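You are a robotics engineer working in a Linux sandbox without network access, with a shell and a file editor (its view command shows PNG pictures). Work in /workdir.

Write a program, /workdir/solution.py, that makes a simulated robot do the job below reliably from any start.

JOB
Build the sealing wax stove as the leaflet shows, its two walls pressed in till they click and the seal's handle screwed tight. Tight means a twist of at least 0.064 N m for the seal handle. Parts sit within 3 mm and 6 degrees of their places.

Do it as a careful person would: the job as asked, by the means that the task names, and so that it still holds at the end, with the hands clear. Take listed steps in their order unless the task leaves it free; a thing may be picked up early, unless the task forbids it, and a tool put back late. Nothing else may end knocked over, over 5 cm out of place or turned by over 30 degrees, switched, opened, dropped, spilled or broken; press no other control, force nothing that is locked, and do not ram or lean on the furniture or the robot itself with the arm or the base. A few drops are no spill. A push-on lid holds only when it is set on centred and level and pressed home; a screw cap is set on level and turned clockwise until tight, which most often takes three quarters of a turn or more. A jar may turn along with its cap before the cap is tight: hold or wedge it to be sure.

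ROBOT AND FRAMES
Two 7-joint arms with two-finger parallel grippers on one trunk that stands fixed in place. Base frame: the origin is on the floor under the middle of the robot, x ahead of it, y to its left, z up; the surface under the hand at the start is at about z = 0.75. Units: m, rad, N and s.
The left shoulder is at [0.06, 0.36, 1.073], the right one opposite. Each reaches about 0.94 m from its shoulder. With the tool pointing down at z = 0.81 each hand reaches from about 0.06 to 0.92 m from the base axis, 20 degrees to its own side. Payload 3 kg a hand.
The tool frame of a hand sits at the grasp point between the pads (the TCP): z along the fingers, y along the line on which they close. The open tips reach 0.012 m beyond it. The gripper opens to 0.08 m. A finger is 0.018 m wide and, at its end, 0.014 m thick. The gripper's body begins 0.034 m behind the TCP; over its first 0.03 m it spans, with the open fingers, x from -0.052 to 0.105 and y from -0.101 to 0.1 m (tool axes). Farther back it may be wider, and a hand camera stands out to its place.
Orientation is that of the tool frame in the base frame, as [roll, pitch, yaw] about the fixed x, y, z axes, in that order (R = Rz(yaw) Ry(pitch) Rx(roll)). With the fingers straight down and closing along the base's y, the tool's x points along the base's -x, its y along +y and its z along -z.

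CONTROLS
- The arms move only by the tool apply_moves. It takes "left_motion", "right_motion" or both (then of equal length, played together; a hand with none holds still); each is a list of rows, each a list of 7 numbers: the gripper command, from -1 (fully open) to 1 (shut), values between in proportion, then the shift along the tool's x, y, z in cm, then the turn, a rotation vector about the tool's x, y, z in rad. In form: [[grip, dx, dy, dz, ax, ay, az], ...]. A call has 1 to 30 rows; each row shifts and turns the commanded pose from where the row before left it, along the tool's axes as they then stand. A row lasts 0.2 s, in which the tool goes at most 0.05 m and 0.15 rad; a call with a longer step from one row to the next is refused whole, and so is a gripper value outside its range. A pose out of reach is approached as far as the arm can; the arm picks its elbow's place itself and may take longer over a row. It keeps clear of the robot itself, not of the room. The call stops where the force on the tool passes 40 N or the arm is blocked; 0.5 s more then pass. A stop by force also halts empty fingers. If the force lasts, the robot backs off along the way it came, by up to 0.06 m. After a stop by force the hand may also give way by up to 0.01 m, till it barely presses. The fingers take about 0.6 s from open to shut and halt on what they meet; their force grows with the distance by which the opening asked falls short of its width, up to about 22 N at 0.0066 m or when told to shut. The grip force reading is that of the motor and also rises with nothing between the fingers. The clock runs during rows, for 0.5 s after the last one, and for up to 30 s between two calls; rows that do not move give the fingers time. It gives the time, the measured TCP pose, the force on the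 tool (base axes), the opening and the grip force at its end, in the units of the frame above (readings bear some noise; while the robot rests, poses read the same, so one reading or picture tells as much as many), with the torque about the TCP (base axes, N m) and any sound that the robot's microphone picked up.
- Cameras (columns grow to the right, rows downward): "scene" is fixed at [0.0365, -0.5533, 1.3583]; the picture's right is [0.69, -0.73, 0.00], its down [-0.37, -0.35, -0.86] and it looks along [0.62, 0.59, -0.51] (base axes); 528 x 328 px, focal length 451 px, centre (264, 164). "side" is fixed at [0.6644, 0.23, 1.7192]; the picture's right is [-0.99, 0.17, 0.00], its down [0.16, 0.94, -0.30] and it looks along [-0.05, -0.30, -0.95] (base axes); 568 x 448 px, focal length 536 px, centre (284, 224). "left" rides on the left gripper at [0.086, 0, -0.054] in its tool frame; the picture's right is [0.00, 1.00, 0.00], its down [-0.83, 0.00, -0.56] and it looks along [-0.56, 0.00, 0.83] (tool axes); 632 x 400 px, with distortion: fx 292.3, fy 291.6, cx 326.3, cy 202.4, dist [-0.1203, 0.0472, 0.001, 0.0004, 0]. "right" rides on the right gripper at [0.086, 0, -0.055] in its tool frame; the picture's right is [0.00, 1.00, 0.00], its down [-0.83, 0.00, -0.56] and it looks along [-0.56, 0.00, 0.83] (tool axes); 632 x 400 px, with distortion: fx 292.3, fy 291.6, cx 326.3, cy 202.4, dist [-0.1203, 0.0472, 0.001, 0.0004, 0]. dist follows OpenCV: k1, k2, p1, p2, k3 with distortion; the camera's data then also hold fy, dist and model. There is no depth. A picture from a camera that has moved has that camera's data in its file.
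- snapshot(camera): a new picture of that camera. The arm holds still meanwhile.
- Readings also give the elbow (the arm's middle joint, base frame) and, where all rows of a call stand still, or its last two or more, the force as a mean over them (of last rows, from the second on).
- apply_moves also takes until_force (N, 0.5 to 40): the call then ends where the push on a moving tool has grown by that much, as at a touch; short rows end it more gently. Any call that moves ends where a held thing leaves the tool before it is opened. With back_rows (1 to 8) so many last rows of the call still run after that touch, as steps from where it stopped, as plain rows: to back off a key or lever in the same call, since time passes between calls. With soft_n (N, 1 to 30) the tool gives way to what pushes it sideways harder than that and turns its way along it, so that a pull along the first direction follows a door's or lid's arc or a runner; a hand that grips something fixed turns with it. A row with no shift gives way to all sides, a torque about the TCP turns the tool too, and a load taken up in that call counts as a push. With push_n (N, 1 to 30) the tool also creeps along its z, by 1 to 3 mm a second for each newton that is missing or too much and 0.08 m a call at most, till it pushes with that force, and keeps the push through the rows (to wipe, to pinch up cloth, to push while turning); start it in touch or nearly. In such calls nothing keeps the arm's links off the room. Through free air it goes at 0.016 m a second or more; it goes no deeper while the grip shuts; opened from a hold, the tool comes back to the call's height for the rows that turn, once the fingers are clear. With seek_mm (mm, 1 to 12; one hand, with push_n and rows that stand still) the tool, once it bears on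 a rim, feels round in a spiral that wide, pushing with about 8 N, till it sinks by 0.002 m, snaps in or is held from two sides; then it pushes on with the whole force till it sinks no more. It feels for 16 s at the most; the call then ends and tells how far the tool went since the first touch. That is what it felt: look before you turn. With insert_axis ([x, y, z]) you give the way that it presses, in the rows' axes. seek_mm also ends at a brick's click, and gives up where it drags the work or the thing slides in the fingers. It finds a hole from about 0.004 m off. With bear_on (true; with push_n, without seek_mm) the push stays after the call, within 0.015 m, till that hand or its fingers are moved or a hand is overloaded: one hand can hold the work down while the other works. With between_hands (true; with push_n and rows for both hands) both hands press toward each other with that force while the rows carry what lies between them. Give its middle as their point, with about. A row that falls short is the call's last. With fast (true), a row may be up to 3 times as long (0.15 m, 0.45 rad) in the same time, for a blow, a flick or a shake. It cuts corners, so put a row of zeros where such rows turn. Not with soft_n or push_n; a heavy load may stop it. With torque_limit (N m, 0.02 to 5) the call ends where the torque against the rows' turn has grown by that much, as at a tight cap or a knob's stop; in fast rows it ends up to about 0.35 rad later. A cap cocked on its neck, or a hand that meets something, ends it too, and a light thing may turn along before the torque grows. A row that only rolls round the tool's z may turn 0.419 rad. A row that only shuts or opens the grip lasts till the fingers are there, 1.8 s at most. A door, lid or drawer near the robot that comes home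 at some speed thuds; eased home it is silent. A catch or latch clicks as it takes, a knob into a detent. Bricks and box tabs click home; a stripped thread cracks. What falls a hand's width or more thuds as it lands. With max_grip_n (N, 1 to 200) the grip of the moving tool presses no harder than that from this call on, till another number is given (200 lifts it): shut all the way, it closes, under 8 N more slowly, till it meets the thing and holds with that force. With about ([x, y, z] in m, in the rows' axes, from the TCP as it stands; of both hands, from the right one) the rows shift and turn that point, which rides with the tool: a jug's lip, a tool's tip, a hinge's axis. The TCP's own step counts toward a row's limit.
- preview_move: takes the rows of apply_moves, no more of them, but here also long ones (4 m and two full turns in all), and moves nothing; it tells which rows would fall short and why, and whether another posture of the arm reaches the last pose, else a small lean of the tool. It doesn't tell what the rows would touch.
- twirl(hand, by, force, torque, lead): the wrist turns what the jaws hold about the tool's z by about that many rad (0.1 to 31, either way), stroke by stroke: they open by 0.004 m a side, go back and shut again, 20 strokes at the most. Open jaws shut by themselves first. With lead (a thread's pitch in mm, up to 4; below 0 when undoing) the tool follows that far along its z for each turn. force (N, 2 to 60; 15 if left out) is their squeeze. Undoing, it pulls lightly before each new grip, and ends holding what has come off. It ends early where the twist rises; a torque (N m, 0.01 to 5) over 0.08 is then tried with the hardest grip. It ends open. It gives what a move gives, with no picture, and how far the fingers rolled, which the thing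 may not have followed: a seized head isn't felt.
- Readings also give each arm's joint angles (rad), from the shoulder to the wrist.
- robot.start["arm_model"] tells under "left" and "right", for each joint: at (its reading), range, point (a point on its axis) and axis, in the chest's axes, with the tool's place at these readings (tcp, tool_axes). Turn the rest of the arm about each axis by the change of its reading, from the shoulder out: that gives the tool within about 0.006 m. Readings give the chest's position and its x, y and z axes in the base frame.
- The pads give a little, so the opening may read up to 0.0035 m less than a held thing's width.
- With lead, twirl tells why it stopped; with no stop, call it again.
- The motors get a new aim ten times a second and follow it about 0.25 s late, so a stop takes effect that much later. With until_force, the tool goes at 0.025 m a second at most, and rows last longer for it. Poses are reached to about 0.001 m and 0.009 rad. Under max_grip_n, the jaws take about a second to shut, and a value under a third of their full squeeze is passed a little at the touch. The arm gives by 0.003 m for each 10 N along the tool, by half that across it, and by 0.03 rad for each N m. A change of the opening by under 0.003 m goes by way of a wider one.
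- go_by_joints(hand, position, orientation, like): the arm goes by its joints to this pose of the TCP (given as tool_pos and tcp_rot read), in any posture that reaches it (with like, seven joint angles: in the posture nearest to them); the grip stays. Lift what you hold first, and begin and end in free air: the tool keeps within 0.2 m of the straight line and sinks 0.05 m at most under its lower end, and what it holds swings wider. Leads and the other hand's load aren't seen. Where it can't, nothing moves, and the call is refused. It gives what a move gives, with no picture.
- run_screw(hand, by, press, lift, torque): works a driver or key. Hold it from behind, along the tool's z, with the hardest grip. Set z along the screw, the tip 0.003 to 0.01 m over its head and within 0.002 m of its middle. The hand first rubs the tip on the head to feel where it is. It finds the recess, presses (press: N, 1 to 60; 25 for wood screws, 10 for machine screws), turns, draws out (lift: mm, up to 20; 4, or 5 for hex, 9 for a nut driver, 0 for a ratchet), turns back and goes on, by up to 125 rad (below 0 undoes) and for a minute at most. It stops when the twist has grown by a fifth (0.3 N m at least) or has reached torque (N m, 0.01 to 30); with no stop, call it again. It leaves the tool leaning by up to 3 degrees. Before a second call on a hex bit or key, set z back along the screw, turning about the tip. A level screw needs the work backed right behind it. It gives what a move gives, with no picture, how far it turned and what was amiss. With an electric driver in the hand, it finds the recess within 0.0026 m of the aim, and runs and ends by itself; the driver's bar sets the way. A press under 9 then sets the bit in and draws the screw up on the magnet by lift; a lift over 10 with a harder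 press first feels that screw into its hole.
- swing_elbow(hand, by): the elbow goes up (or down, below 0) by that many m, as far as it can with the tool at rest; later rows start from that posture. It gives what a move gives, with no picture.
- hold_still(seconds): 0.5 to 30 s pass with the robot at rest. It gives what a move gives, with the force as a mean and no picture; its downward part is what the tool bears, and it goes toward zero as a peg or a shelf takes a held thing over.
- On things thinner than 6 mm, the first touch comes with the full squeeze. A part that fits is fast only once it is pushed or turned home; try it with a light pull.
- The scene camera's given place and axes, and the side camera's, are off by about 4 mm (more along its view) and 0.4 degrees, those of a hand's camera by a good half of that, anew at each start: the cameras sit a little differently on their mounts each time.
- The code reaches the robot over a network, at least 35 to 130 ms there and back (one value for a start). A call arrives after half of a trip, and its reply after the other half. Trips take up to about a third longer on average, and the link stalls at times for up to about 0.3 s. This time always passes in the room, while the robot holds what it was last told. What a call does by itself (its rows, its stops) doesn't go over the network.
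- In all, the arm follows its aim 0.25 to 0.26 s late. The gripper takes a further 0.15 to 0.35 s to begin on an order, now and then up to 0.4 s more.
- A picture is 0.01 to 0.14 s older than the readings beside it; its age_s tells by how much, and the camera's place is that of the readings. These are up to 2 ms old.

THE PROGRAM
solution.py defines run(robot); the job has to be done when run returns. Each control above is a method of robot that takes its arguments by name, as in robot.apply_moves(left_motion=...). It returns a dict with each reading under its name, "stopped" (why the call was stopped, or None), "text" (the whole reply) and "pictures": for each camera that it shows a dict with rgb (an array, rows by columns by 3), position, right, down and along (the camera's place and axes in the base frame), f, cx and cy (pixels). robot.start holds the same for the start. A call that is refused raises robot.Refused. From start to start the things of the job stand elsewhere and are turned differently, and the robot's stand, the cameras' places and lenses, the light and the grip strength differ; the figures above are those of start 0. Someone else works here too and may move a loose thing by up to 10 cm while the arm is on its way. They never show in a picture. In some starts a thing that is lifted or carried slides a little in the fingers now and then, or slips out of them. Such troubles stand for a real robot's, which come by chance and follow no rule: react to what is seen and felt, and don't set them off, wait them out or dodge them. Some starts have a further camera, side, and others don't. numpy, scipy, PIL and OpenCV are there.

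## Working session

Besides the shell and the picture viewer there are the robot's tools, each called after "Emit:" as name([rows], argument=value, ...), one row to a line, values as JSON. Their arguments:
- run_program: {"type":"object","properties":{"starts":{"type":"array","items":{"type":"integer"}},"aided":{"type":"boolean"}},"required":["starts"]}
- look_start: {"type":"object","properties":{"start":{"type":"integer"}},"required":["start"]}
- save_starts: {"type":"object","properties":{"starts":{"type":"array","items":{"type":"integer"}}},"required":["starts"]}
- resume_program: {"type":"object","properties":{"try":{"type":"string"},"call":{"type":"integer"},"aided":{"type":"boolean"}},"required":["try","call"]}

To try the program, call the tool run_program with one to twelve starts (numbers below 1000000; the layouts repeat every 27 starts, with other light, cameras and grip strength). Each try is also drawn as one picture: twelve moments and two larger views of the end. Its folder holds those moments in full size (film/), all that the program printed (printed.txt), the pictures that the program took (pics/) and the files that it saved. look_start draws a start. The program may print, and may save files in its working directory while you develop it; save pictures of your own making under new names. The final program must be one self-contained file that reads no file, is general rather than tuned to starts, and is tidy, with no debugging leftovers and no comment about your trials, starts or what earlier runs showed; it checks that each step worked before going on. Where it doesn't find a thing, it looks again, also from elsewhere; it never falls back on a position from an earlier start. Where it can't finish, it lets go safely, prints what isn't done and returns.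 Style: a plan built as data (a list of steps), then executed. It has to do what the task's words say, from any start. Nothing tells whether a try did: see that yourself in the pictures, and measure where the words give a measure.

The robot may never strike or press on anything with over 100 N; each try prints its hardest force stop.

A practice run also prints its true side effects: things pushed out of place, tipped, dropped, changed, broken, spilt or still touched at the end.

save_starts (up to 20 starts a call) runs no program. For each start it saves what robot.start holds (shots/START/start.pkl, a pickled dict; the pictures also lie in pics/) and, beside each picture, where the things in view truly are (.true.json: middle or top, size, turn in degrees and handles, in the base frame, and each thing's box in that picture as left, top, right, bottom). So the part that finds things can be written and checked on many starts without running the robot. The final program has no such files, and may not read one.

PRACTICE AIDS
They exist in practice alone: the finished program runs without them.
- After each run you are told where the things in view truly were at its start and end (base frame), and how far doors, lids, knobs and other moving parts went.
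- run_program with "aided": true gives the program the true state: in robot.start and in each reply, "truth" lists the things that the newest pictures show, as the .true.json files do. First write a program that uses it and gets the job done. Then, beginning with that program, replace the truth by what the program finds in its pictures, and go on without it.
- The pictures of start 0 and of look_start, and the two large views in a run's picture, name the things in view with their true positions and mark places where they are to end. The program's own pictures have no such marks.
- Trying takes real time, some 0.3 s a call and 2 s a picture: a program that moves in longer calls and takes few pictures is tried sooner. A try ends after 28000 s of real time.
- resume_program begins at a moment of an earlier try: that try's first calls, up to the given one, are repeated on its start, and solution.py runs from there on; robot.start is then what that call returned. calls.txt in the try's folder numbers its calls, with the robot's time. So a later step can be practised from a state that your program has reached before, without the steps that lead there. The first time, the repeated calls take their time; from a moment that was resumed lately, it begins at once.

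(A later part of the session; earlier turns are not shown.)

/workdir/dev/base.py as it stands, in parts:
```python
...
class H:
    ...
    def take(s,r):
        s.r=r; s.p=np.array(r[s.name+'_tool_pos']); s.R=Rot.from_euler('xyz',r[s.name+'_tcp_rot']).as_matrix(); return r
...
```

View /tmp/a.png

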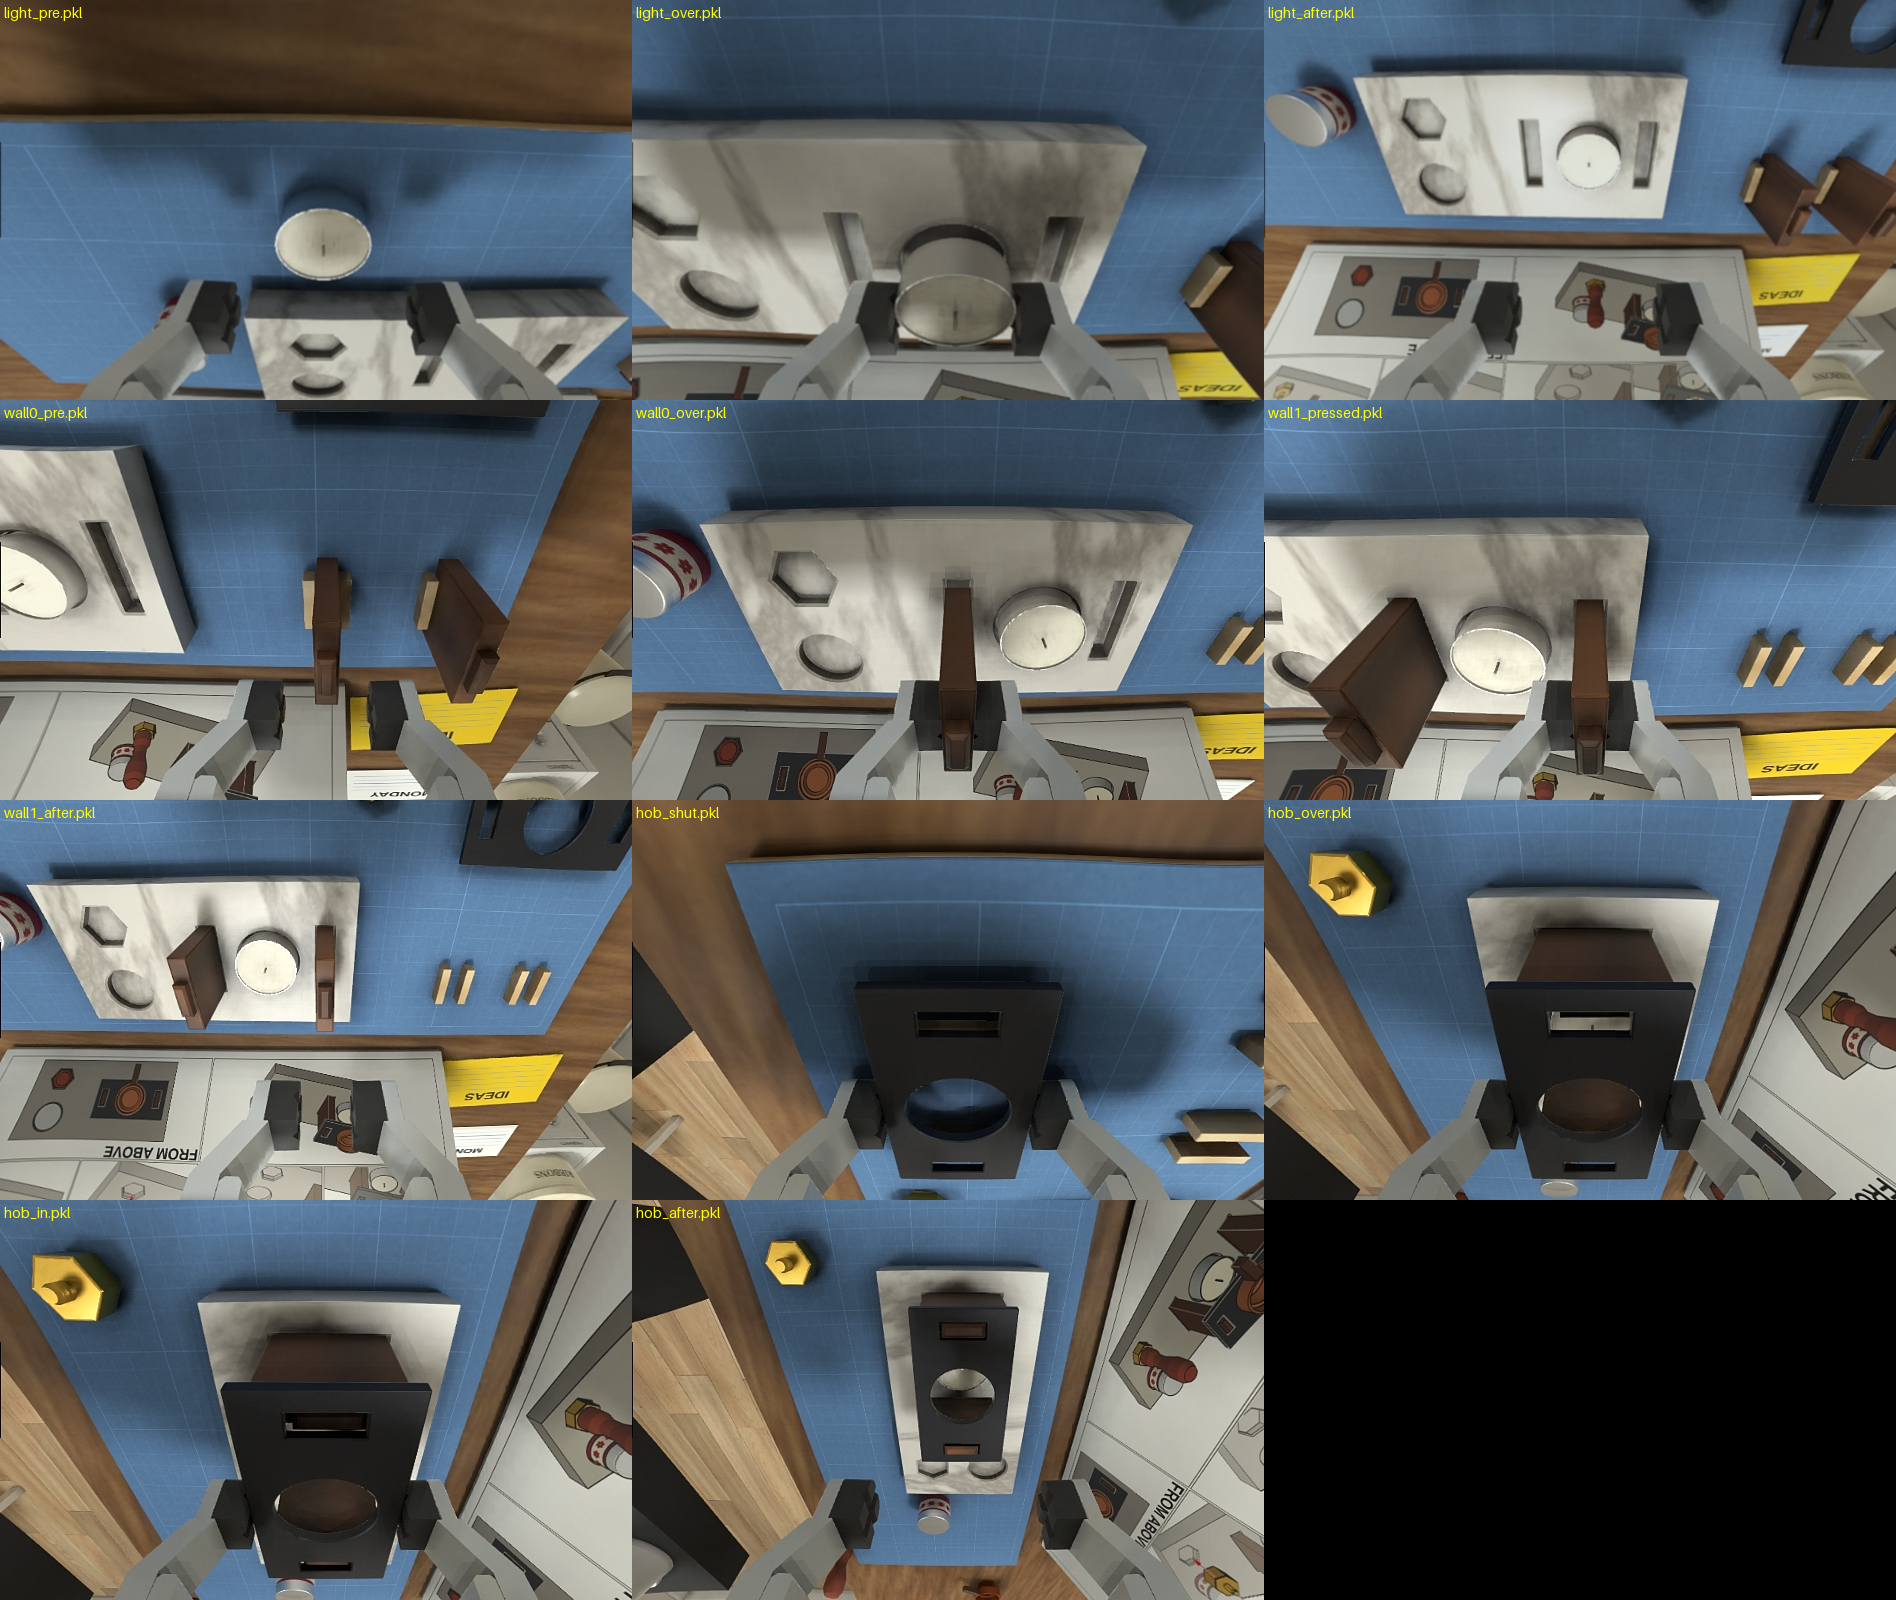

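```bash
cd /workdir
cat dev/base.py > solution.py; cat >> solution.py <<'E'
def extra(r):
    return [l for l in r['text'].split('\n') if not l.startswith(('left_','right_','chest','clock','left joints','right joints'))]
def G(w): return 1-w/0.04
def run(robot):
    L=H(robot,'left'); L.g=1
    def do(tag,rows,**kw):
        r=L.take(robot.apply_moves(left_motion=[[L.g]+list(x) for x in rows],**kw))
        print(tag,r['clock'],L.p,r['left_tcp_rot'],'F',r['left_force'],'T',r['left_torque'],r['left_gripper_width'],extra(r))
        return r
    def tr():
        r=robot.snapshot(camera='left'); print('   truth',[(t['centre'],t['yaw'],t['tilt'],t['foot_top_z']) for t in r.get('truth',[]) if t['name'] in ('side wall','stone slab')])
    Z=[0]*6
    do('touch',[[0,0,0.2,0,0,0]]*10,until_force=3)
    do('seek',[Z]*3,push_n=12,seek_mm=3); tr()
    do('still',[Z]*3)
    do('soft',[Z]*5,soft_n=1)
    do('still',[Z]*3)
    L.g=G(0.02); do('open',[Z]); tr()
    L.g=1; do('shut',[Z])
    for i in range(10):
        r=do('pull',[[0,0,-0.05,0,0,0],Z,Z])
        if 'pop' in r['text']: break
    tr()
    do('push',[Z]*8,push_n=10); tr()
    do('still',[Z]*3)
    for i in range(8):
        r=do('side y',[[0,0.05,0,0,0,0],Z,Z])
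        if 'pop' in r['text']: break
    tr()
    do('back',[[0,-0.05*(i+1),0,0,0,0],Z,Z])
    do('push',[Z]*8,push_n=10)
    for i in range(8):
        r=do('side x',[[0.05,0,0,0,0,0],Z,Z])
        if 'pop' in r['text']: break
    tr()
    do('back',[[-0.05*(i+1),0,0,0,0,0],Z,Z])
    do('push',[Z]*8,push_n=10)
    for i in range(8):
        r=do('down',[[0,0,0.1,0,0,0],Z,Z])
        if 'pop' in r['text']: break
    tr()
E
```

```text
(no output)
```

Emit:
resume_program(try="008_start25", call=63, aided=true)

```text
start 25: the program ran to its end; ended at 139 s after 48 calls; force stops 0; side effects: stove cheek0 is still touched; picture: runs/009_start25/film.png
truly, at the start (base frame, m): stone slab middle [0.584, -0.066, 0.769], turned -91.0 degrees; tea light middle [0.489, -0.125, 0.767], turned -175.0 degrees; hob plate middle [0.501, 0.139, 0.769], turned -91.0 degrees; melting pan middle [0.614, -0.421, 0.76], turned -127.0 degrees; wax bead pot middle [0.556, -0.202, 0.773], turned 62.0 degrees; six-sided seal head middle [0.481, 0.038, 0.77], turned 116.0 degrees; side wall middle [0.612, 0.168, 0.788], turned -91.0 degrees; side wall middle [0.611, 0.108, 0.788], turned -91.0 degrees; seal handle middle [0.427, -0.318, 0.781], turned -164.0 degrees; blue project board middle [0.554, -0.066, 0.759], turned -91.0 degrees; index card middle [0.74, 0.19, 0.751], turned -87.0 degrees; wax stove leaflet middle [0.785, -0.09, 0.883], turned -90.0 degrees; index card middle [0.86, 0.19, 0.751], turned -90.0 degrees
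truly, at the end (base frame, m): stone slab middle [0.584, -0.067, 0.769], turned -91.0 degrees; tea light middle [0.584, -0.024, 0.781], turned -175.0 degrees; hob plate middle [0.502, 0.139, 0.769], turned -91.0 degrees; melting pan middle [0.614, -0.421, 0.76], turned -127.0 degrees; wax bead pot middle [0.557, -0.202, 0.773], turned 62.0 degrees; six-sided seal head middle [0.482, 0.037, 0.77], turned 116.0 degrees; side wall middle [0.585, 0.012, 0.799], turned -90.0 degrees; side wall middle [0.584, -0.062, 0.799], turned -91.0 degrees; seal handle middle [0.427, -0.318, 0.781], turned -164.0 degrees; blue project board middle [0.554, -0.066, 0.759], turned -91.0 degrees; wax stove leaflet middle [0.785, -0.09, 0.883], turned -90.0 degrees; index card middle [0.74, 0.19, 0.751], turned -87.0 degrees; index card middle [0.86, 0.19, 0.751], turned -90.0 degrees
truly, parts that move: print key slides from 0 (shut) to 2 (open) mm: -0 at the start, -0 to -0 on the way, -0 at the end; printer power switch slides from 0 (shut) to 12 (open) mm: 0 at the start, 0 to 0 on the way, 0 at the end
ck 111.8 [0.5838 0.0126 0.8134] [-3.14, 0.003, -3.14] F [-3.2, 2.6, 7.9] T [0.03, 0.01, -0.06] 0.0095 []
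push 114.1 [0.5838 0.0125 0.8134] [-3.14, 0.003, -3.14] F [-4.0, 3.2, 11.2] T [0.01, 0.04, -0.03] 0.0095 []
side x 115.5 [0.5838 0.0125 0.8134] [-3.14, 0.003, -3.138] F [-2.7, 3.8, 10.3] T [0.08, 0.02, -0.04] 0.0095 []
side x 116.8 [0.5838 0.0125 0.8134] [-3.14, 0.003, -3.138] F [-0.8, 2.7, 9.8] T [0.03, 0.04, -0.09] 0.0095 []
side x 118.3 [0.5838 0.0124 0.8133] [-3.14, 0.005, -3.138] F [0.0, 3.6, 9.8] T [0.02, 0.06, -0.05] 0.0095 []
side x 119.6 [0.5838 0.0125 0.8133] [-3.14, 0.005, -3.138] F [2.3, 1.0, 9.4] T [0.04, -0.01, -0.06] 0.0095 []
side x 121.0 [0.5837 0.0124 0.8133] [-3.14, 0.005, -3.138] F [5.0, 1.4, 8.9] T [0.08, 0.08, -0.04] 0.0095 []
side x 122.3 [0.5837 0.0124 0.8133] [-3.14, 0.005, -3.138] F [4.3, 1.6, 8.4] T [0.08, 0.05, -0.04] 0.0095 []
side x 123.5 [0.5837 0.0124 0.8133] [-3.14, 0.005, -3.138] F [4.3, 1.5, 7.9] T [0.07, 0.06, -0.06] 0.0095 []
side x 124.8 [0.5833 0.0125 0.8133] [-3.14, 0.007, -3.136] F [7.7, -0.3, 5.2] T [0.04, 0.08, -0.03] 0.0095 []
   truth [([0.584, -0.066, 0.769], -90.0, 0, [0.759, 0.778]), ([0.584, 0.013, 0.799], -90.0, 0, [0.77, 0.828]), ([0.584, -0.061, 0.799], -90.0, 0, [0.77, 0.828])]
back 126.2 [0.5834 0.0125 0.8133] [-3.14, 0.004, -3.138] F [-2.3, 2.1, 9.2] T [0.04, 0.01, 0.01] 0.0095 []
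push 128.5 [0.5835 0.0125 0.8132] [-3.14, 0.004, -3.138] F [-4.2, 3.3, 10.1] T [0.0, 0.05, 0.03] 0.0095 []
down 129.8 [0.5835 0.0124 0.8132] [-3.14, 0.004, -3.138] F [-3.7, 3.8, 12.5] T [0.01, 0.03, 0.01] 0.0095 []
down 131.0 [0.5836 0.0124 0.8132] [-3.14, 0.004, -3.138] F [-5.8, 2.9, 13.8] T [0.01, 0.05, -0.01] 0.0095 []
down 132.3 [0.5837 0.0124 0.8132] [-3.14, 0.004, -3.138] F [-6.2, 5.3, 16.1] T [0.06, 0.03, 0.01] 0.0095 []
down 133.6 [0.5838 0.0123 0.8131] [-3.14, 0.004, -3.138] F [-6.6, 5.0, 17.5] T [0.06, 0.07, -0.01] 0.0095 []
down 134.8 [0.5839 0.0123 0.8131] [-3.14, 0.004, -3.138] F [-7.2, 5.7, 20.7] T [0.05, 0.06, 0.0] 0.0095 []
down 136.1 [0.584  0.0123 0.8131] [-3.138, 0.005, -3.138] F [-7.9, 3.8, 21.8] T [0.06, 0.1, -0.03] 0.0095 []
down 137.4 [0.584  0.0122 0.813 ] [-3.138, 0.007, -3.138] F [-7.6, 4.8, 24.3] T [0.04, 0.06, -0.03] 0.0095 []
down 138.6 [0.5842 0.0124 0.8128] [-3.138, 0.007, -3.138] F [-6.0, 2.8, 23.5] T [0.08, 0.03, -0.01] 0.0095 []
   truth [([0.584, -0.067, 0.769], -91.0, 0, [0.759, 0.778]), ([0.585, 0.012, 0.799], -90.0, 0, [0.77, 0.828]), ([0.584, -0.062, 0.799], -91.0, 0, [0.77, 0.828])]
```

```bash
cd /workdir; cut -c1-420 $(ls -d runs/* | tail -1)/printed.txt
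```

```text
touch 80.9 [0.5846 0.0128 0.8203] [3.138, -0.002, 3.136] F [0.9, -0.3, -0.7] T [-0.05, 0.03, -0.01] 0.0096 ["stopped in row 6 (left hand): the force on the tool changed by as much as was asked; the commanded pose now lies on the row's line, as far along as the tool got"]
seek 84.1 [0.5837 0.0125 0.8135] [-3.14, 0.0, -3.138] F [-0.2, -1.0, 1.0] T [-0.01, -0.07, -0.01] 0.0096 ['the left tool went since the first touch: [-0.0008, 0.0, -0.0067]', 'heard: snap', 'stopped in row 3 (left hand): it sank and bears again, or is held from two sides; the commanded pose is now the measured one']
   truth [([0.584, -0.066, 0.769], -91.0, 0, [0.759, 0.778]), ([0.585, 0.013, 0.799], -90.0, 0, [0.77, 0.828]), ([0.584, -0.061, 0.799], -91.0, 0, [0.77, 0.828])]
still 85.6 [0.5836 0.0125 0.8135] [-3.14, 0.002, -3.138] F [0.2, 0.1, -0.4] T [0.02, -0.06, -0.03] 0.0096 []
soft 87.3 [0.5836 0.0125 0.8135] [-3.142, 0.002, -3.138] F [-0.6, -0.3, -1.0] T [0.0, -0.04, 0.02] 0.0096 []
still 88.5 [0.5836 0.0125 0.8135] [-3.14, 0.002, -3.138] F [-0.2, 0.4, -0.4] T [0.01, -0.02, -0.05] 0.0096 []
open 89.8 [0.5837 0.0125 0.8135] [-3.14, 0.002, -3.138] F [0.5, 0.0, -0.6] T [-0.01, 0.0, 0.02] 0.0196 []
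   truth [([0.584, -0.066, 0.769], -91.0, 0, [0.759, 0.778]), ([0.585, 0.013, 0.799], -90.0, 0, [0.77, 0.828]), ([0.584, -0.061, 0.799], -91.0, 0, [0.77, 0.828])]
shut 91.2 [0.5836 0.0125 0.8134] [-3.142, 0.002, -3.138] F [0.3, 0.6, -0.1] T [0.01, -0.02, 0.01] 0.0095 []
pull 92.6 [0.5836 0.0125 0.8134] [-3.142, 0.002, -3.138] F [0.0, 0.9, 0.1] T [-0.02, -0.01, -0.03] 0.0095 []
pull 93.8 [0.5836 0.0126 0.8135] [-3.142, 0.002, -3.138] F [0.9, -0.5, -2.6] T [0.03, -0.03, -0.02] 0.0095 []
pull 95.1 [0.5836 0.0126 0.8135] [-3.142, 0.002, -3.138] F [0.6, 0.7, -3.1] T [0.0, -0.03, -0.04] 0.0095 []
pull 96.4 [0.5837 0.0128 0.8157] [-3.14, 0.002, -3.138] F [-0.2, 0.2, 0.3] T [0.02, 0.02, -0.01] 0.0095 ['heard: pop']
   truth [([0.584, -0.066, 0.769], -91.0, 0, [0.759, 0.778]), ([0.585, 0.013, 0.801], -90.0, 0, [0.772, 0.83]), ([0.584, -0.061, 0.799], -91.0, 0, [0.77, 0.828])]
push 98.8 [0.5835 0.0125 0.8135] [-3.14, 0.002, -3.138] F [-3.0, 2.5, 8.1] T [0.02, 0.09, -0.06] 0.0095 ['heard: snap']
   truth [([0.584, -0.066, 0.769], -91.0, 0, [0.759, 0.778]), ([0.585, 0.013, 0.799], -90.0, 0, [0.77, 0.828]), ([0.584, -0.061, 0.799], -91.0, 0, [0.77, 0.828])]
still 100.2 [0.5836 0.0125 0.8135] [-3.14, 0.002, -3.138] F [-3.2, 2.9, 8.2] T [0.03, 0.02, -0.01] 0.0095 []
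side y 101.5 [0.5836 0.0124 0.8135] [-3.14, 0.002, -3.138] F [-3.4, 2.0, 8.2] T [0.02, 0.03, -0.05] 0.0095 []
side y 102.8 [0.5836 0.0125 0.8135] [-3.14, 0.002, -3.138] F [-3.5, -0.2, 8.4] T [0.03, 0.01, -0.01] 0.0095 []
side y 104.0 [0.5837 0.0125 0.8135] [-3.14, 0.003, -3.14] F [-3.6, 0.5, 8.6] T [0.01, 0.02, 0.01] 0.0095 []
side y 105.3 [0.5836 0.0126 0.8135] [-3.138, 0.003, -3.14] F [-1.4, -2.2, 7.5] T [-0.01, 0.01, -0.01] 0.0095 []
side y 106.6 [0.5837 0.0126 0.8135] [-3.138, 0.003, -3.14] F [-2.3, -2.7, 7.9] T [0.0, 0.04, 0.03] 0.0095 []
side y 107.9 [0.5837 0.0126 0.8135] [-3.138, 0.003, -3.14] F [-1.8, -2.9, 7.4] T [0.03, 0.01, 0.04] 0.0095 []
side y 109.1 [0.5837 0.0126 0.8134] [-3.138, 0.003, -3.14] F [-1.8, -5.5, 6.8] T [-0.01, 0.01, 0.03] 0.0095 []
side y 110.4 [0.5837 0.0127 0.8134] [-3.138, 0.003, -3.14] F [-1.3, -5.3, 6.0] T [0.01, -0.02, -0.01] 0.0095 []
   truth [([0.584, -0.066, 0.769], -91.0, 0, [0.759, 0.778]), ([0.585, 0.013, 0.799], -90.0, 0, [0.77, 0.828]), ([0.584, -0.061, 0.799], -91.0, 0, [0.77, 0.828])]
back 111.8 [0.5838 0.0126 0.8134] [-3.14, 0.003, -3.14] F [-3.2, 2.6, 7.9] T [0.03, 0.01, -0.06] 0.0095 []
push 114.1 [0.5838 0.0125 0.8134] [-3.14, 0.003, -3.14] F [-4.0, 3.2, 11.2] T [0.01, 0.04, -0.03] 0.0095 []
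side x 115.5 [0.5838 0.0125 0.8134] [-3.14, 0.003, -3.138] F [-2.7, 3.8, 10.3] T [0.08, 0.02, -0.04] 0.0095 []
side x 116.8 [0.5838 0.0125 0.8134] [-3.14, 0.003, -3.138] F [-0.8, 2.7, 9.8] T [0.03, 0.04, -0.09] 0.0095 []
side x 118.3 [0.5838 0.0124 0.8133] [-3.14, 0.005, -3.138] F [0.0, 3.6, 9.8] T [0.02, 0.06, -0.05] 0.0095 []
side x 119.6 [0.5838 0.0125 0.8133] [-3.14, 0.005, -3.138] F [2.3, 1.0, 9.4] T [0.04, -0.01, -0.06] 0.0095 []
side x 121.0 [0.5837 0.0124 0.8133] [-3.14, 0.005, -3.138] F [5.0, 1.4, 8.9] T [0.08, 0.08, -0.04] 0.0095 []
side x 122.3 [0.5837 0.0124 0.8133] [-3.14, 0.005, -3.138] F [4.3, 1.6, 8.4] T [0.08, 0.05, -0.04] 0.0095 []
side x 123.5 [0.5837 0.0124 0.8133] [-3.14, 0.005, -3.138] F [4.3, 1.5, 7.9] T [0.07, 0.06, -0.06] 0.0095 []
side x 124.8 [0.5833 0.0125 0.8133] [-3.14, 0.007, -3.136] F [7.7, -0.3, 5.2] T [0.04, 0.08, -0.03] 0.0095 []
   truth [([0.584, -0.066, 0.769], -90.0, 0, [0.759, 0.778]), ([0.584, 0.013, 0.799], -90.0, 0, [0.77, 0.828]), ([0.584, -0.061, 0.799], -90.0, 0, [0.77, 0.828])]
back 126.2 [0.5834 0.0125 0.8133] [-3.14, 0.004, -3.138] F [-2.3, 2.1, 9.2] T [0.04, 0.01, 0.01] 0.0095 []
push 128.5 [0.5835 0.0125 0.8132] [-3.14, 0.004, -3.138] F [-4.2, 3.3, 10.1] T [0.0, 0.05, 0.03] 0.0095 []
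down 129.8 [0.5835 0.0124 0.8132] [-3.14, 0.004, -3.138] F [-3.7, 3.8, 12.5] T [0.01, 0.03, 0.01] 0.0095 []
down 131.0 [0.5836 0.0124 0.8132] [-3.14, 0.004, -3.138] F [-5.8, 2.9, 13.8] T [0.01, 0.05, -0.01] 0.0095 []
down 132.3 [0.5837 0.0124 0.8132] [-3.14, 0.004, -3.138] F [-6.2, 5.3, 16.1] T [0.06, 0.03, 0.01] 0.0095 []
down 133.6 [0.5838 0.0123 0.8131] [-3.14, 0.004, -3.138] F [-6.6, 5.0, 17.5] T [0.06, 0.07, -0.01] 0.0095 []
down 134.8 [0.5839 0.0123 0.8131] [-3.14, 0.004, -3.138] F [-7.2, 5.7, 20.7] T [0.05, 0.06, 0.0] 0.0095 []
down 136.1 [0.584  0.0123 0.8131] [-3.138, 0.005, -3.138] F [-7.9, 3.8, 21.8] T [0.06, 0.1, -0.03] 0.0095 []
down 137.4 [0.584  0.0122 0.813 ] [-3.138, 0.007, -3.138] F [-7.6, 4.8, 24.3] T [0.04, 0.06, -0.03] 0.0095 []
down 138.6 [0.5842 0.0124 0.8128] [-3.138, 0.007, -3.138] F [-6.0, 2.8, 23.5] T [0.08, 0.03, -0.01] 0.0095 []
   truth [([0.584, -0.067, 0.769], -91.0, 0, [0.759, 0.778]), ([0.585, 0.012, 0.799], -90.0, 0, [0.77, 0.828]), ([0.584, -0.062, 0.799], -91.0, 0, [0.77, 0.828])]
```

```bash
cd /workdir; ls; ls dev runs; cat dev/base.py
```

```text
dev
pics
runs
shots
solution.py
start0
truth.py
dev:
base.py
m1.py
m2.py
m3.py
m4.py
m5.py
m6.py
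m7.py
meas.py
mont.py
x25.npy

runs:
003_start7
004_start7
005_start25
006_start25
007_start25
008_start25
009_start25
import math, time, pickle
import numpy as np
import cv2
from scipy.spatial.transform import Rotation as Rot

def rot(v): return Rot.from_rotvec(v).as_matrix()
def rv(R): return Rot.from_matrix(R).as_rotvec()
def Rz(a): return rot([0,0,a])
DOWN=np.diag([-1.,1,-1])
class H:
    def __init__(s,robot,name):
        s.robot=robot; s.name=name; s.g=-1; s.take(robot.start); s.cp=s.p.copy(); s.cR=s.R.copy()
    def take(s,r):
        s.r=r; s.p=np.array(r[s.name+'_tool_pos']); s.R=Rot.from_euler('xyz',r[s.name+'_tcp_rot']).as_matrix(); return r
    def rows(s,p,R,step=0.04,turn=0.14):
        d=np.array(p)-s.cp; w=rv(s.cR.T@R)
        n=max(1,int(math.ceil(max(np.linalg.norm(d)/step,np.linalg.norm(w)/turn))))
        out=[]; Q=s.cR
        for i in range(n):
            out.append([s.g,*(Q.T@d/n*100),*(w/n)]); Q=Q@rot(w/n)
        return [[float(v) for v in r] for r in out]
    def go(s,p,R=None,step=0.04,still=2,**kw):
        R=s.R if R is None else R
        s.cp=s.p.copy(); s.cR=s.R.copy()
        rows=s.rows(p,R,step)+[[s.g,0,0,0,0,0,0]]*still; s.cp=np.array(p,float); s.cR=R
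        while rows:
            r=s.take(s.robot.apply_moves(**{s.name+'_motion':rows[:30]},**kw)); rows=rows[30:]
            if r['stopped']: break
        print(s.name[0],np.round(p,4),'err',np.round((s.p-p)*1000,1),np.round(rv(s.R@R.T)*1000),r['stopped'],r['clock'],r[s.name+'_force'],np.round(r[s.name+'_joint angles'],2))
        return r
    def grip(s,g,**kw):
        s.g=g
        return s.take(s.robot.apply_moves(**{s.name+'_motion':[[g,0,0,0,0,0,0]]},**kw))
    def snap(s,tag):
        r=s.robot.snapshot(camera=s.name); r['tool']=(s.p,s.R); r['last']={k:v for k,v in s.r.items() if k!='pictures'}
        pickle.dump(r,open(tag+'.pkl','wb'))
        return r
CAM=np.array([0.086,0,-0.054]); AL=np.array([-0.56,0,0.83])
def view(target,dist,R,ray=AL):
    ray=np.array(ray)/np.linalg.norm(ray)
    return np.array(target)-R@(CAM+dist*ray)
```

```bash
cd /workdir; cat dev/meas.py; cat dev/m5.py; cat truth.py; cat dev/mont.py
```

```text
import pickle, numpy as np, cv2, json
from scipy.spatial.transform import Rotation as Rot
from scipy.optimize import least_squares
from scipy.ndimage import map_coordinates
def rot(v): return Rot.from_rotvec(v).as_matrix()
def T(p=(0,0,0),w=(0,0,0)):
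    M=np.eye(4); M[:3,:3]=rot(w); M[:3,3]=p; return M
def ap(M,P): return P@M[:3,:3].T+M[:3,3]
class V:
    def __init__(s,f):
        r=pickle.load(open(f,'rb')); s.r=r; s.name,p=list(r['pictures'].items())[0]; s.set(p)
    def set(s,p):
        s.p=p; s.rgb=p['rgb']; M=np.eye(4); M[:3,:3]=Rot.from_matrix(np.c_[p['right'],p['down'],p['along']]).as_matrix(); M[:3,3]=p['position']; s.G=M; s.fix=np.eye(4)
        s.im=cv2.GaussianBlur(s.rgb.astype(np.float32),(0,0),0.7); s.intr=np.zeros(3)
    @property
    def M(s): return s.G@s.fix
    def proj(s,P):
        M=s.M; q=(P-M[:3,3])@M[:3,:3]; x=q[...,0]/q[...,2]; y=q[...,1]/q[...,2]; k1,k2,p1,p2,k3=s.p['dist']; r=x*x+y*y
        k1=k1+s.intr[1]
        g=1+r*(k1+r*(k2+r*k3)); f=1+s.intr[0]
        return np.stack([f*s.p['f']*(x*g+2*p1*x*y+p2*(r+2*x*x))+s.p['cx'],f*s.p['fy']*(y*g+p1*(r+2*y*y)+2*p2*x*y)+s.p['cy']],-1)
    def ray(s,uv):
        K=np.array([[s.p['f'],0,s.p['cx']],[0,s.p['fy'],s.p['cy']],[0,0,1]])
        q=cv2.undistortPointsIter(np.array(uv,float).reshape(-1,1,2),K,np.array(s.p['dist']),None,None,(3,50,1e-9))[:,0]
        return np.c_[q,np.ones(len(q))]@s.M[:3,:3].T
    def onz(s,uv,z):
        d=s.ray(uv); c=s.M[:3,3]; return c+d*((z-c[2])/d[:,2:])
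    def search(s,uv,n,L):
        t=np.arange(-L-1,L+1.01,0.25); Q=uv[:,None]+t[None,:,None]*n[:,None]
        pr=np.stack([map_coordinates(s.im[...,c],[Q[...,1],Q[...,0]],order=1,mode='nearest') for c in range(3)],-1)
        g=np.linalg.norm(pr[:,4:]-pr[:,:-4],axis=-1); tt=t[2:-2]
        k=np.argmax(g*np.exp(-0.5*(tt/(L*0.9))**2),1)
        w=g*(np.abs(tt[None]-tt[k][:,None])<1.3); w=np.clip(w-0.6*w.max(1,keepdims=True),0,None)**1+1e-9
        return (w*tt).sum(1)/w.sum(1), g[np.arange(len(k)),k]
    def ortho(s,M,xr,yr,res):
        X,Y=np.meshgrid(np.arange(*xr,res),np.arange(yr[1],yr[0],-res))
        uv=s.proj(ap(M,np.stack([X,Y,0*X],-1))).astype(np.float32)
        return cv2.remap(s.rgb,uv[...,0],uv[...,1],cv2.INTER_CUBIC)
def poly(C,z,n=12,closed=True):
    C=np.array(C,float); P=[];D=[]
    for a,b in zip(C,np.roll(C,-1,0) if closed else C[1:]):
        t=np.linspace(0.1,0.9,n)[:,None]; P.append(np.c_[a+t*(b-a),np.full(n,z)]); D.append(np.tile(np.r_[(b-a)/np.linalg.norm(b-a),0],(n,1)))
    return np.vstack(P),np.vstack(D)
def rect(x,y,a,b,z,n=12): return poly([(x-a/2,y-b/2),(x+a/2,y-b/2),(x+a/2,y+b/2),(x-a/2,y+b/2)],z,n)
def circ(x,y,r,z,n=48):
    a=np.arange(n)*2*np.pi/n; return np.c_[x+r*np.cos(a),y+r*np.sin(a),np.full(n,z)],np.c_[-np.sin(a),np.cos(a),0*a]
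def hexa(x,y,af,z,n=8):
    a=np.arange(6)*np.pi/3; r=af/np.sqrt(3); return poly(np.c_[x+r*np.cos(a),y+r*np.sin(a)],z,n)
def cat(L): return np.vstack([l[0] for l in L]),np.vstack([l[1] for l in L])
def fit(views,model,x0,Ls=(12,6,3,2,1.5),scale=None,prior=None):
    """model(x,view)->(P,D) in base frame; may set view.fix"""
    x=np.array(x0,float); x0=x.copy()
    for L in Ls:
        obs=[]
        for v in views:
            P,D=model(x,v); uv=v.proj(P); t=v.proj(P+1e-4*D)-uv; t/=np.linalg.norm(t,axis=1,keepdims=True); n=np.c_[t[:,1],-t[:,0]]
            o,g=v.search(uv,n,L); ok=(g>6)&(uv[:,0]>5)&(uv[:,0]<626)&(uv[:,1]>3)&(uv[:,1]<275)
            obs.append((uv+o[:,None]*n,n,ok))
        def res(x):
            r=[(((v.proj(model(x,v)[0])-q)*n).sum(1))[ok] for v,(q,n,ok) in zip(views,obs)]
            if prior is not None: r.append((x-x0)/prior*0.3)
            return np.concatenate(r)
        s=least_squares(res,x,loss='cauchy',f_scale=max(0.3,L/5),x_scale='jac'); x=s.x
    print('n',len(s.fun),'med',np.median(np.abs(s.fun)))
    return x
def draw(v,P,z=4,crop=None):
    uv=v.proj(P)
    if crop is None:
        lo=np.maximum(uv.min(0)-15,0).astype(int); hi=np.minimum(uv.max(0)+15,[632,400]).astype(int)
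    else: lo,hi=np.array(crop[:2]),np.array(crop[2:])
    im=cv2.resize(v.rgb[lo[1]:hi[1],lo[0]:hi[0]],None,fx=z,fy=z,interpolation=cv2.INTER_CUBIC)
    for q in (uv-lo+0.5)*z-0.5: cv2.circle(im,(int(round(q[0])),int(round(q[1]))),1,(0,255,0),-1)
    return im
def save(ims,f='/tmp/a.png',cols=3):
    h=max(i.shape[0] for i in ims); w=max(i.shape[1] for i in ims); rows=(len(ims)+cols-1)//cols
    W=np.zeros((h*rows,w*min(cols,len(ims)),3),np.uint8)
    for k,i in enumerate(ims): W[h*(k//cols):h*(k//cols)+i.shape[0],w*(k%cols):w*(k%cols)+i.shape[1]]=i
    cv2.imwrite(f,W[...,::-1])
from meas import *
np.set_printoptions(precision=2,suppress=True,linewidth=170)
FIX={'left':T(np.array([-0.06,1.27,0.37])/1e3,np.array([-1.38,4.16,-7.62])/1e3),'right':T(np.array([.19,3.43,4.65])/1e3,np.array([4.94,6.23,-8.31])/1e3)}
def load(run,names):
    vs=[V(f'/workdir/runs/{run}/{n}.pkl') for n in names]
    for v in vs: v.fix=FIX[v.name]
    return vs
def grid(im,xr,yr,res,st=5):
    im=im.copy()
    for k in range(int(np.ceil(xr[0]*1000/st)),int(xr[1]*1000/st)+1):
        u=int((k*st/1000-xr[0])/res); cv2.line(im,(u,0),(u,12),(0,255,0)); cv2.putText(im,str(k*st),(u,25),0,0.4,(0,255,0)); im[::8,min(u,im.shape[1]-1)]=(0,255,0)
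    for k in range(int(np.ceil(yr[0]*1000/st)),int(yr[1]*1000/st)+1):
        u=int((yr[1]-k*st/1000)/res); cv2.line(im,(0,u),(12,u),(0,255,0)); cv2.putText(im,str(k*st),(14,u),0,0.4,(0,255,0)); im[min(u,im.shape[0]-1),::8]=(0,255,0)
    return im
if __name__=='__main__':
    vs=load('006_start25',['wellA0','wellB0']+[f'slab{i}' for i in range(6)])
    def model(x,v):
        M=T([x[0],x[1],0.7783],[0,0,x[2]]); z=-0.0012
        P,D=cat([rect(0,0,0.196,0.1,0,40),rect(x[3],0,x[5],x[6],z),rect(x[4],0,x[5],x[6],z),circ(x[7],0,x[8],z),circ(x[9],x[10],x[11],z),hexa(x[12],x[13],x[14],z)])
        return ap(M,P),D@M[:3,:3].T
    for vv in (vs,load('005_start25',[f'slab{i}' for i in range(7)])):
        x=fit(vv,model,[0.5835,-0.066,-1.577,-0.079,-0.005,0.0105,0.0465,-0.042,0.0195,0.062,0.024,0.0165,0.062,-0.024,0.026],Ls=(3,2,1.5,1.5)); print(x*1000)
    # hob
    vs=load('006_start25',[f'hob{i}' for i in range(4)])
    def model(x,v):
        M=T(x[:3],[0,0,x[3]]); z=0
        P,D=cat([rect(0,0,0.096,0.05,0,30),rect(x[4],0,x[5],x[6],z),rect(-x[4],0,x[5],x[6],z),circ(0,0,x[7],z)])
        return ap(M,P),D@M[:3,:3].T
    x=fit(vs,model,[0.501,0.139,0.771,-1.577,0.037,0.008,0.022,0.0165],Ls=(8,5,3,2,1.5)); print('hob',x*1000)
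    ims=[draw(v,model(x,v)[0],2) for v in vs[1:3]]
    vs=load('006_start25',[f'wall{i}' for i in range(4)])
    ims+=[cv2.resize((255*(v.rgb[:260,140:500]/255.)**0.6).astype(np.uint8),None,fx=1.7,fy=1.7,interpolation=cv2.INTER_CUBIC) for v in vs]
    save(ims)
import json,glob
def things(s):
    th={}
    for f in sorted(glob.glob(f'shots/{s}/pics/*true.json')):
        for t in json.load(open(f))['things']:
            th[(t['name'],tuple(t.get('centre',t.get('top',[0]))))]=t
    return [th[k] for k in sorted(th)]
import sys,pickle
from PIL import Image, ImageDraw
def load(f):
    if f.endswith('.pkl'):
        r=pickle.load(open(f,'rb')); return Image.fromarray(list(r['pictures'].values())[0]['rgb'])
    return Image.open(f).convert('RGB')
def mont(files,cols=2,scale=1.5,out='/tmp/a.png',crop=None):
    ims=[load(f) for f in files]
    if crop: ims=[i.crop(crop) for i in ims]
    w=int(max(i.width for i in ims)*scale); h=int(max(i.height for i in ims)*scale)
    W=Image.new('RGB',(w*cols,h*((len(ims)+cols-1)//cols)))
    for k,(i,f) in enumerate(zip(ims,files)):
        i=i.resize((int(i.width*scale),int(i.height*scale)),Image.LANCZOS)
        ImageDraw.Draw(i).text((4,4),f.split('/')[-1],fill=(255,255,0),font_size=14)
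        W.paste(i,(w*(k%cols),h*(k//cols)))
    W.save(out)
if __name__=='__main__':
    mont(sys.argv[3:],int(sys.argv[1]),float(sys.argv[2]))
```

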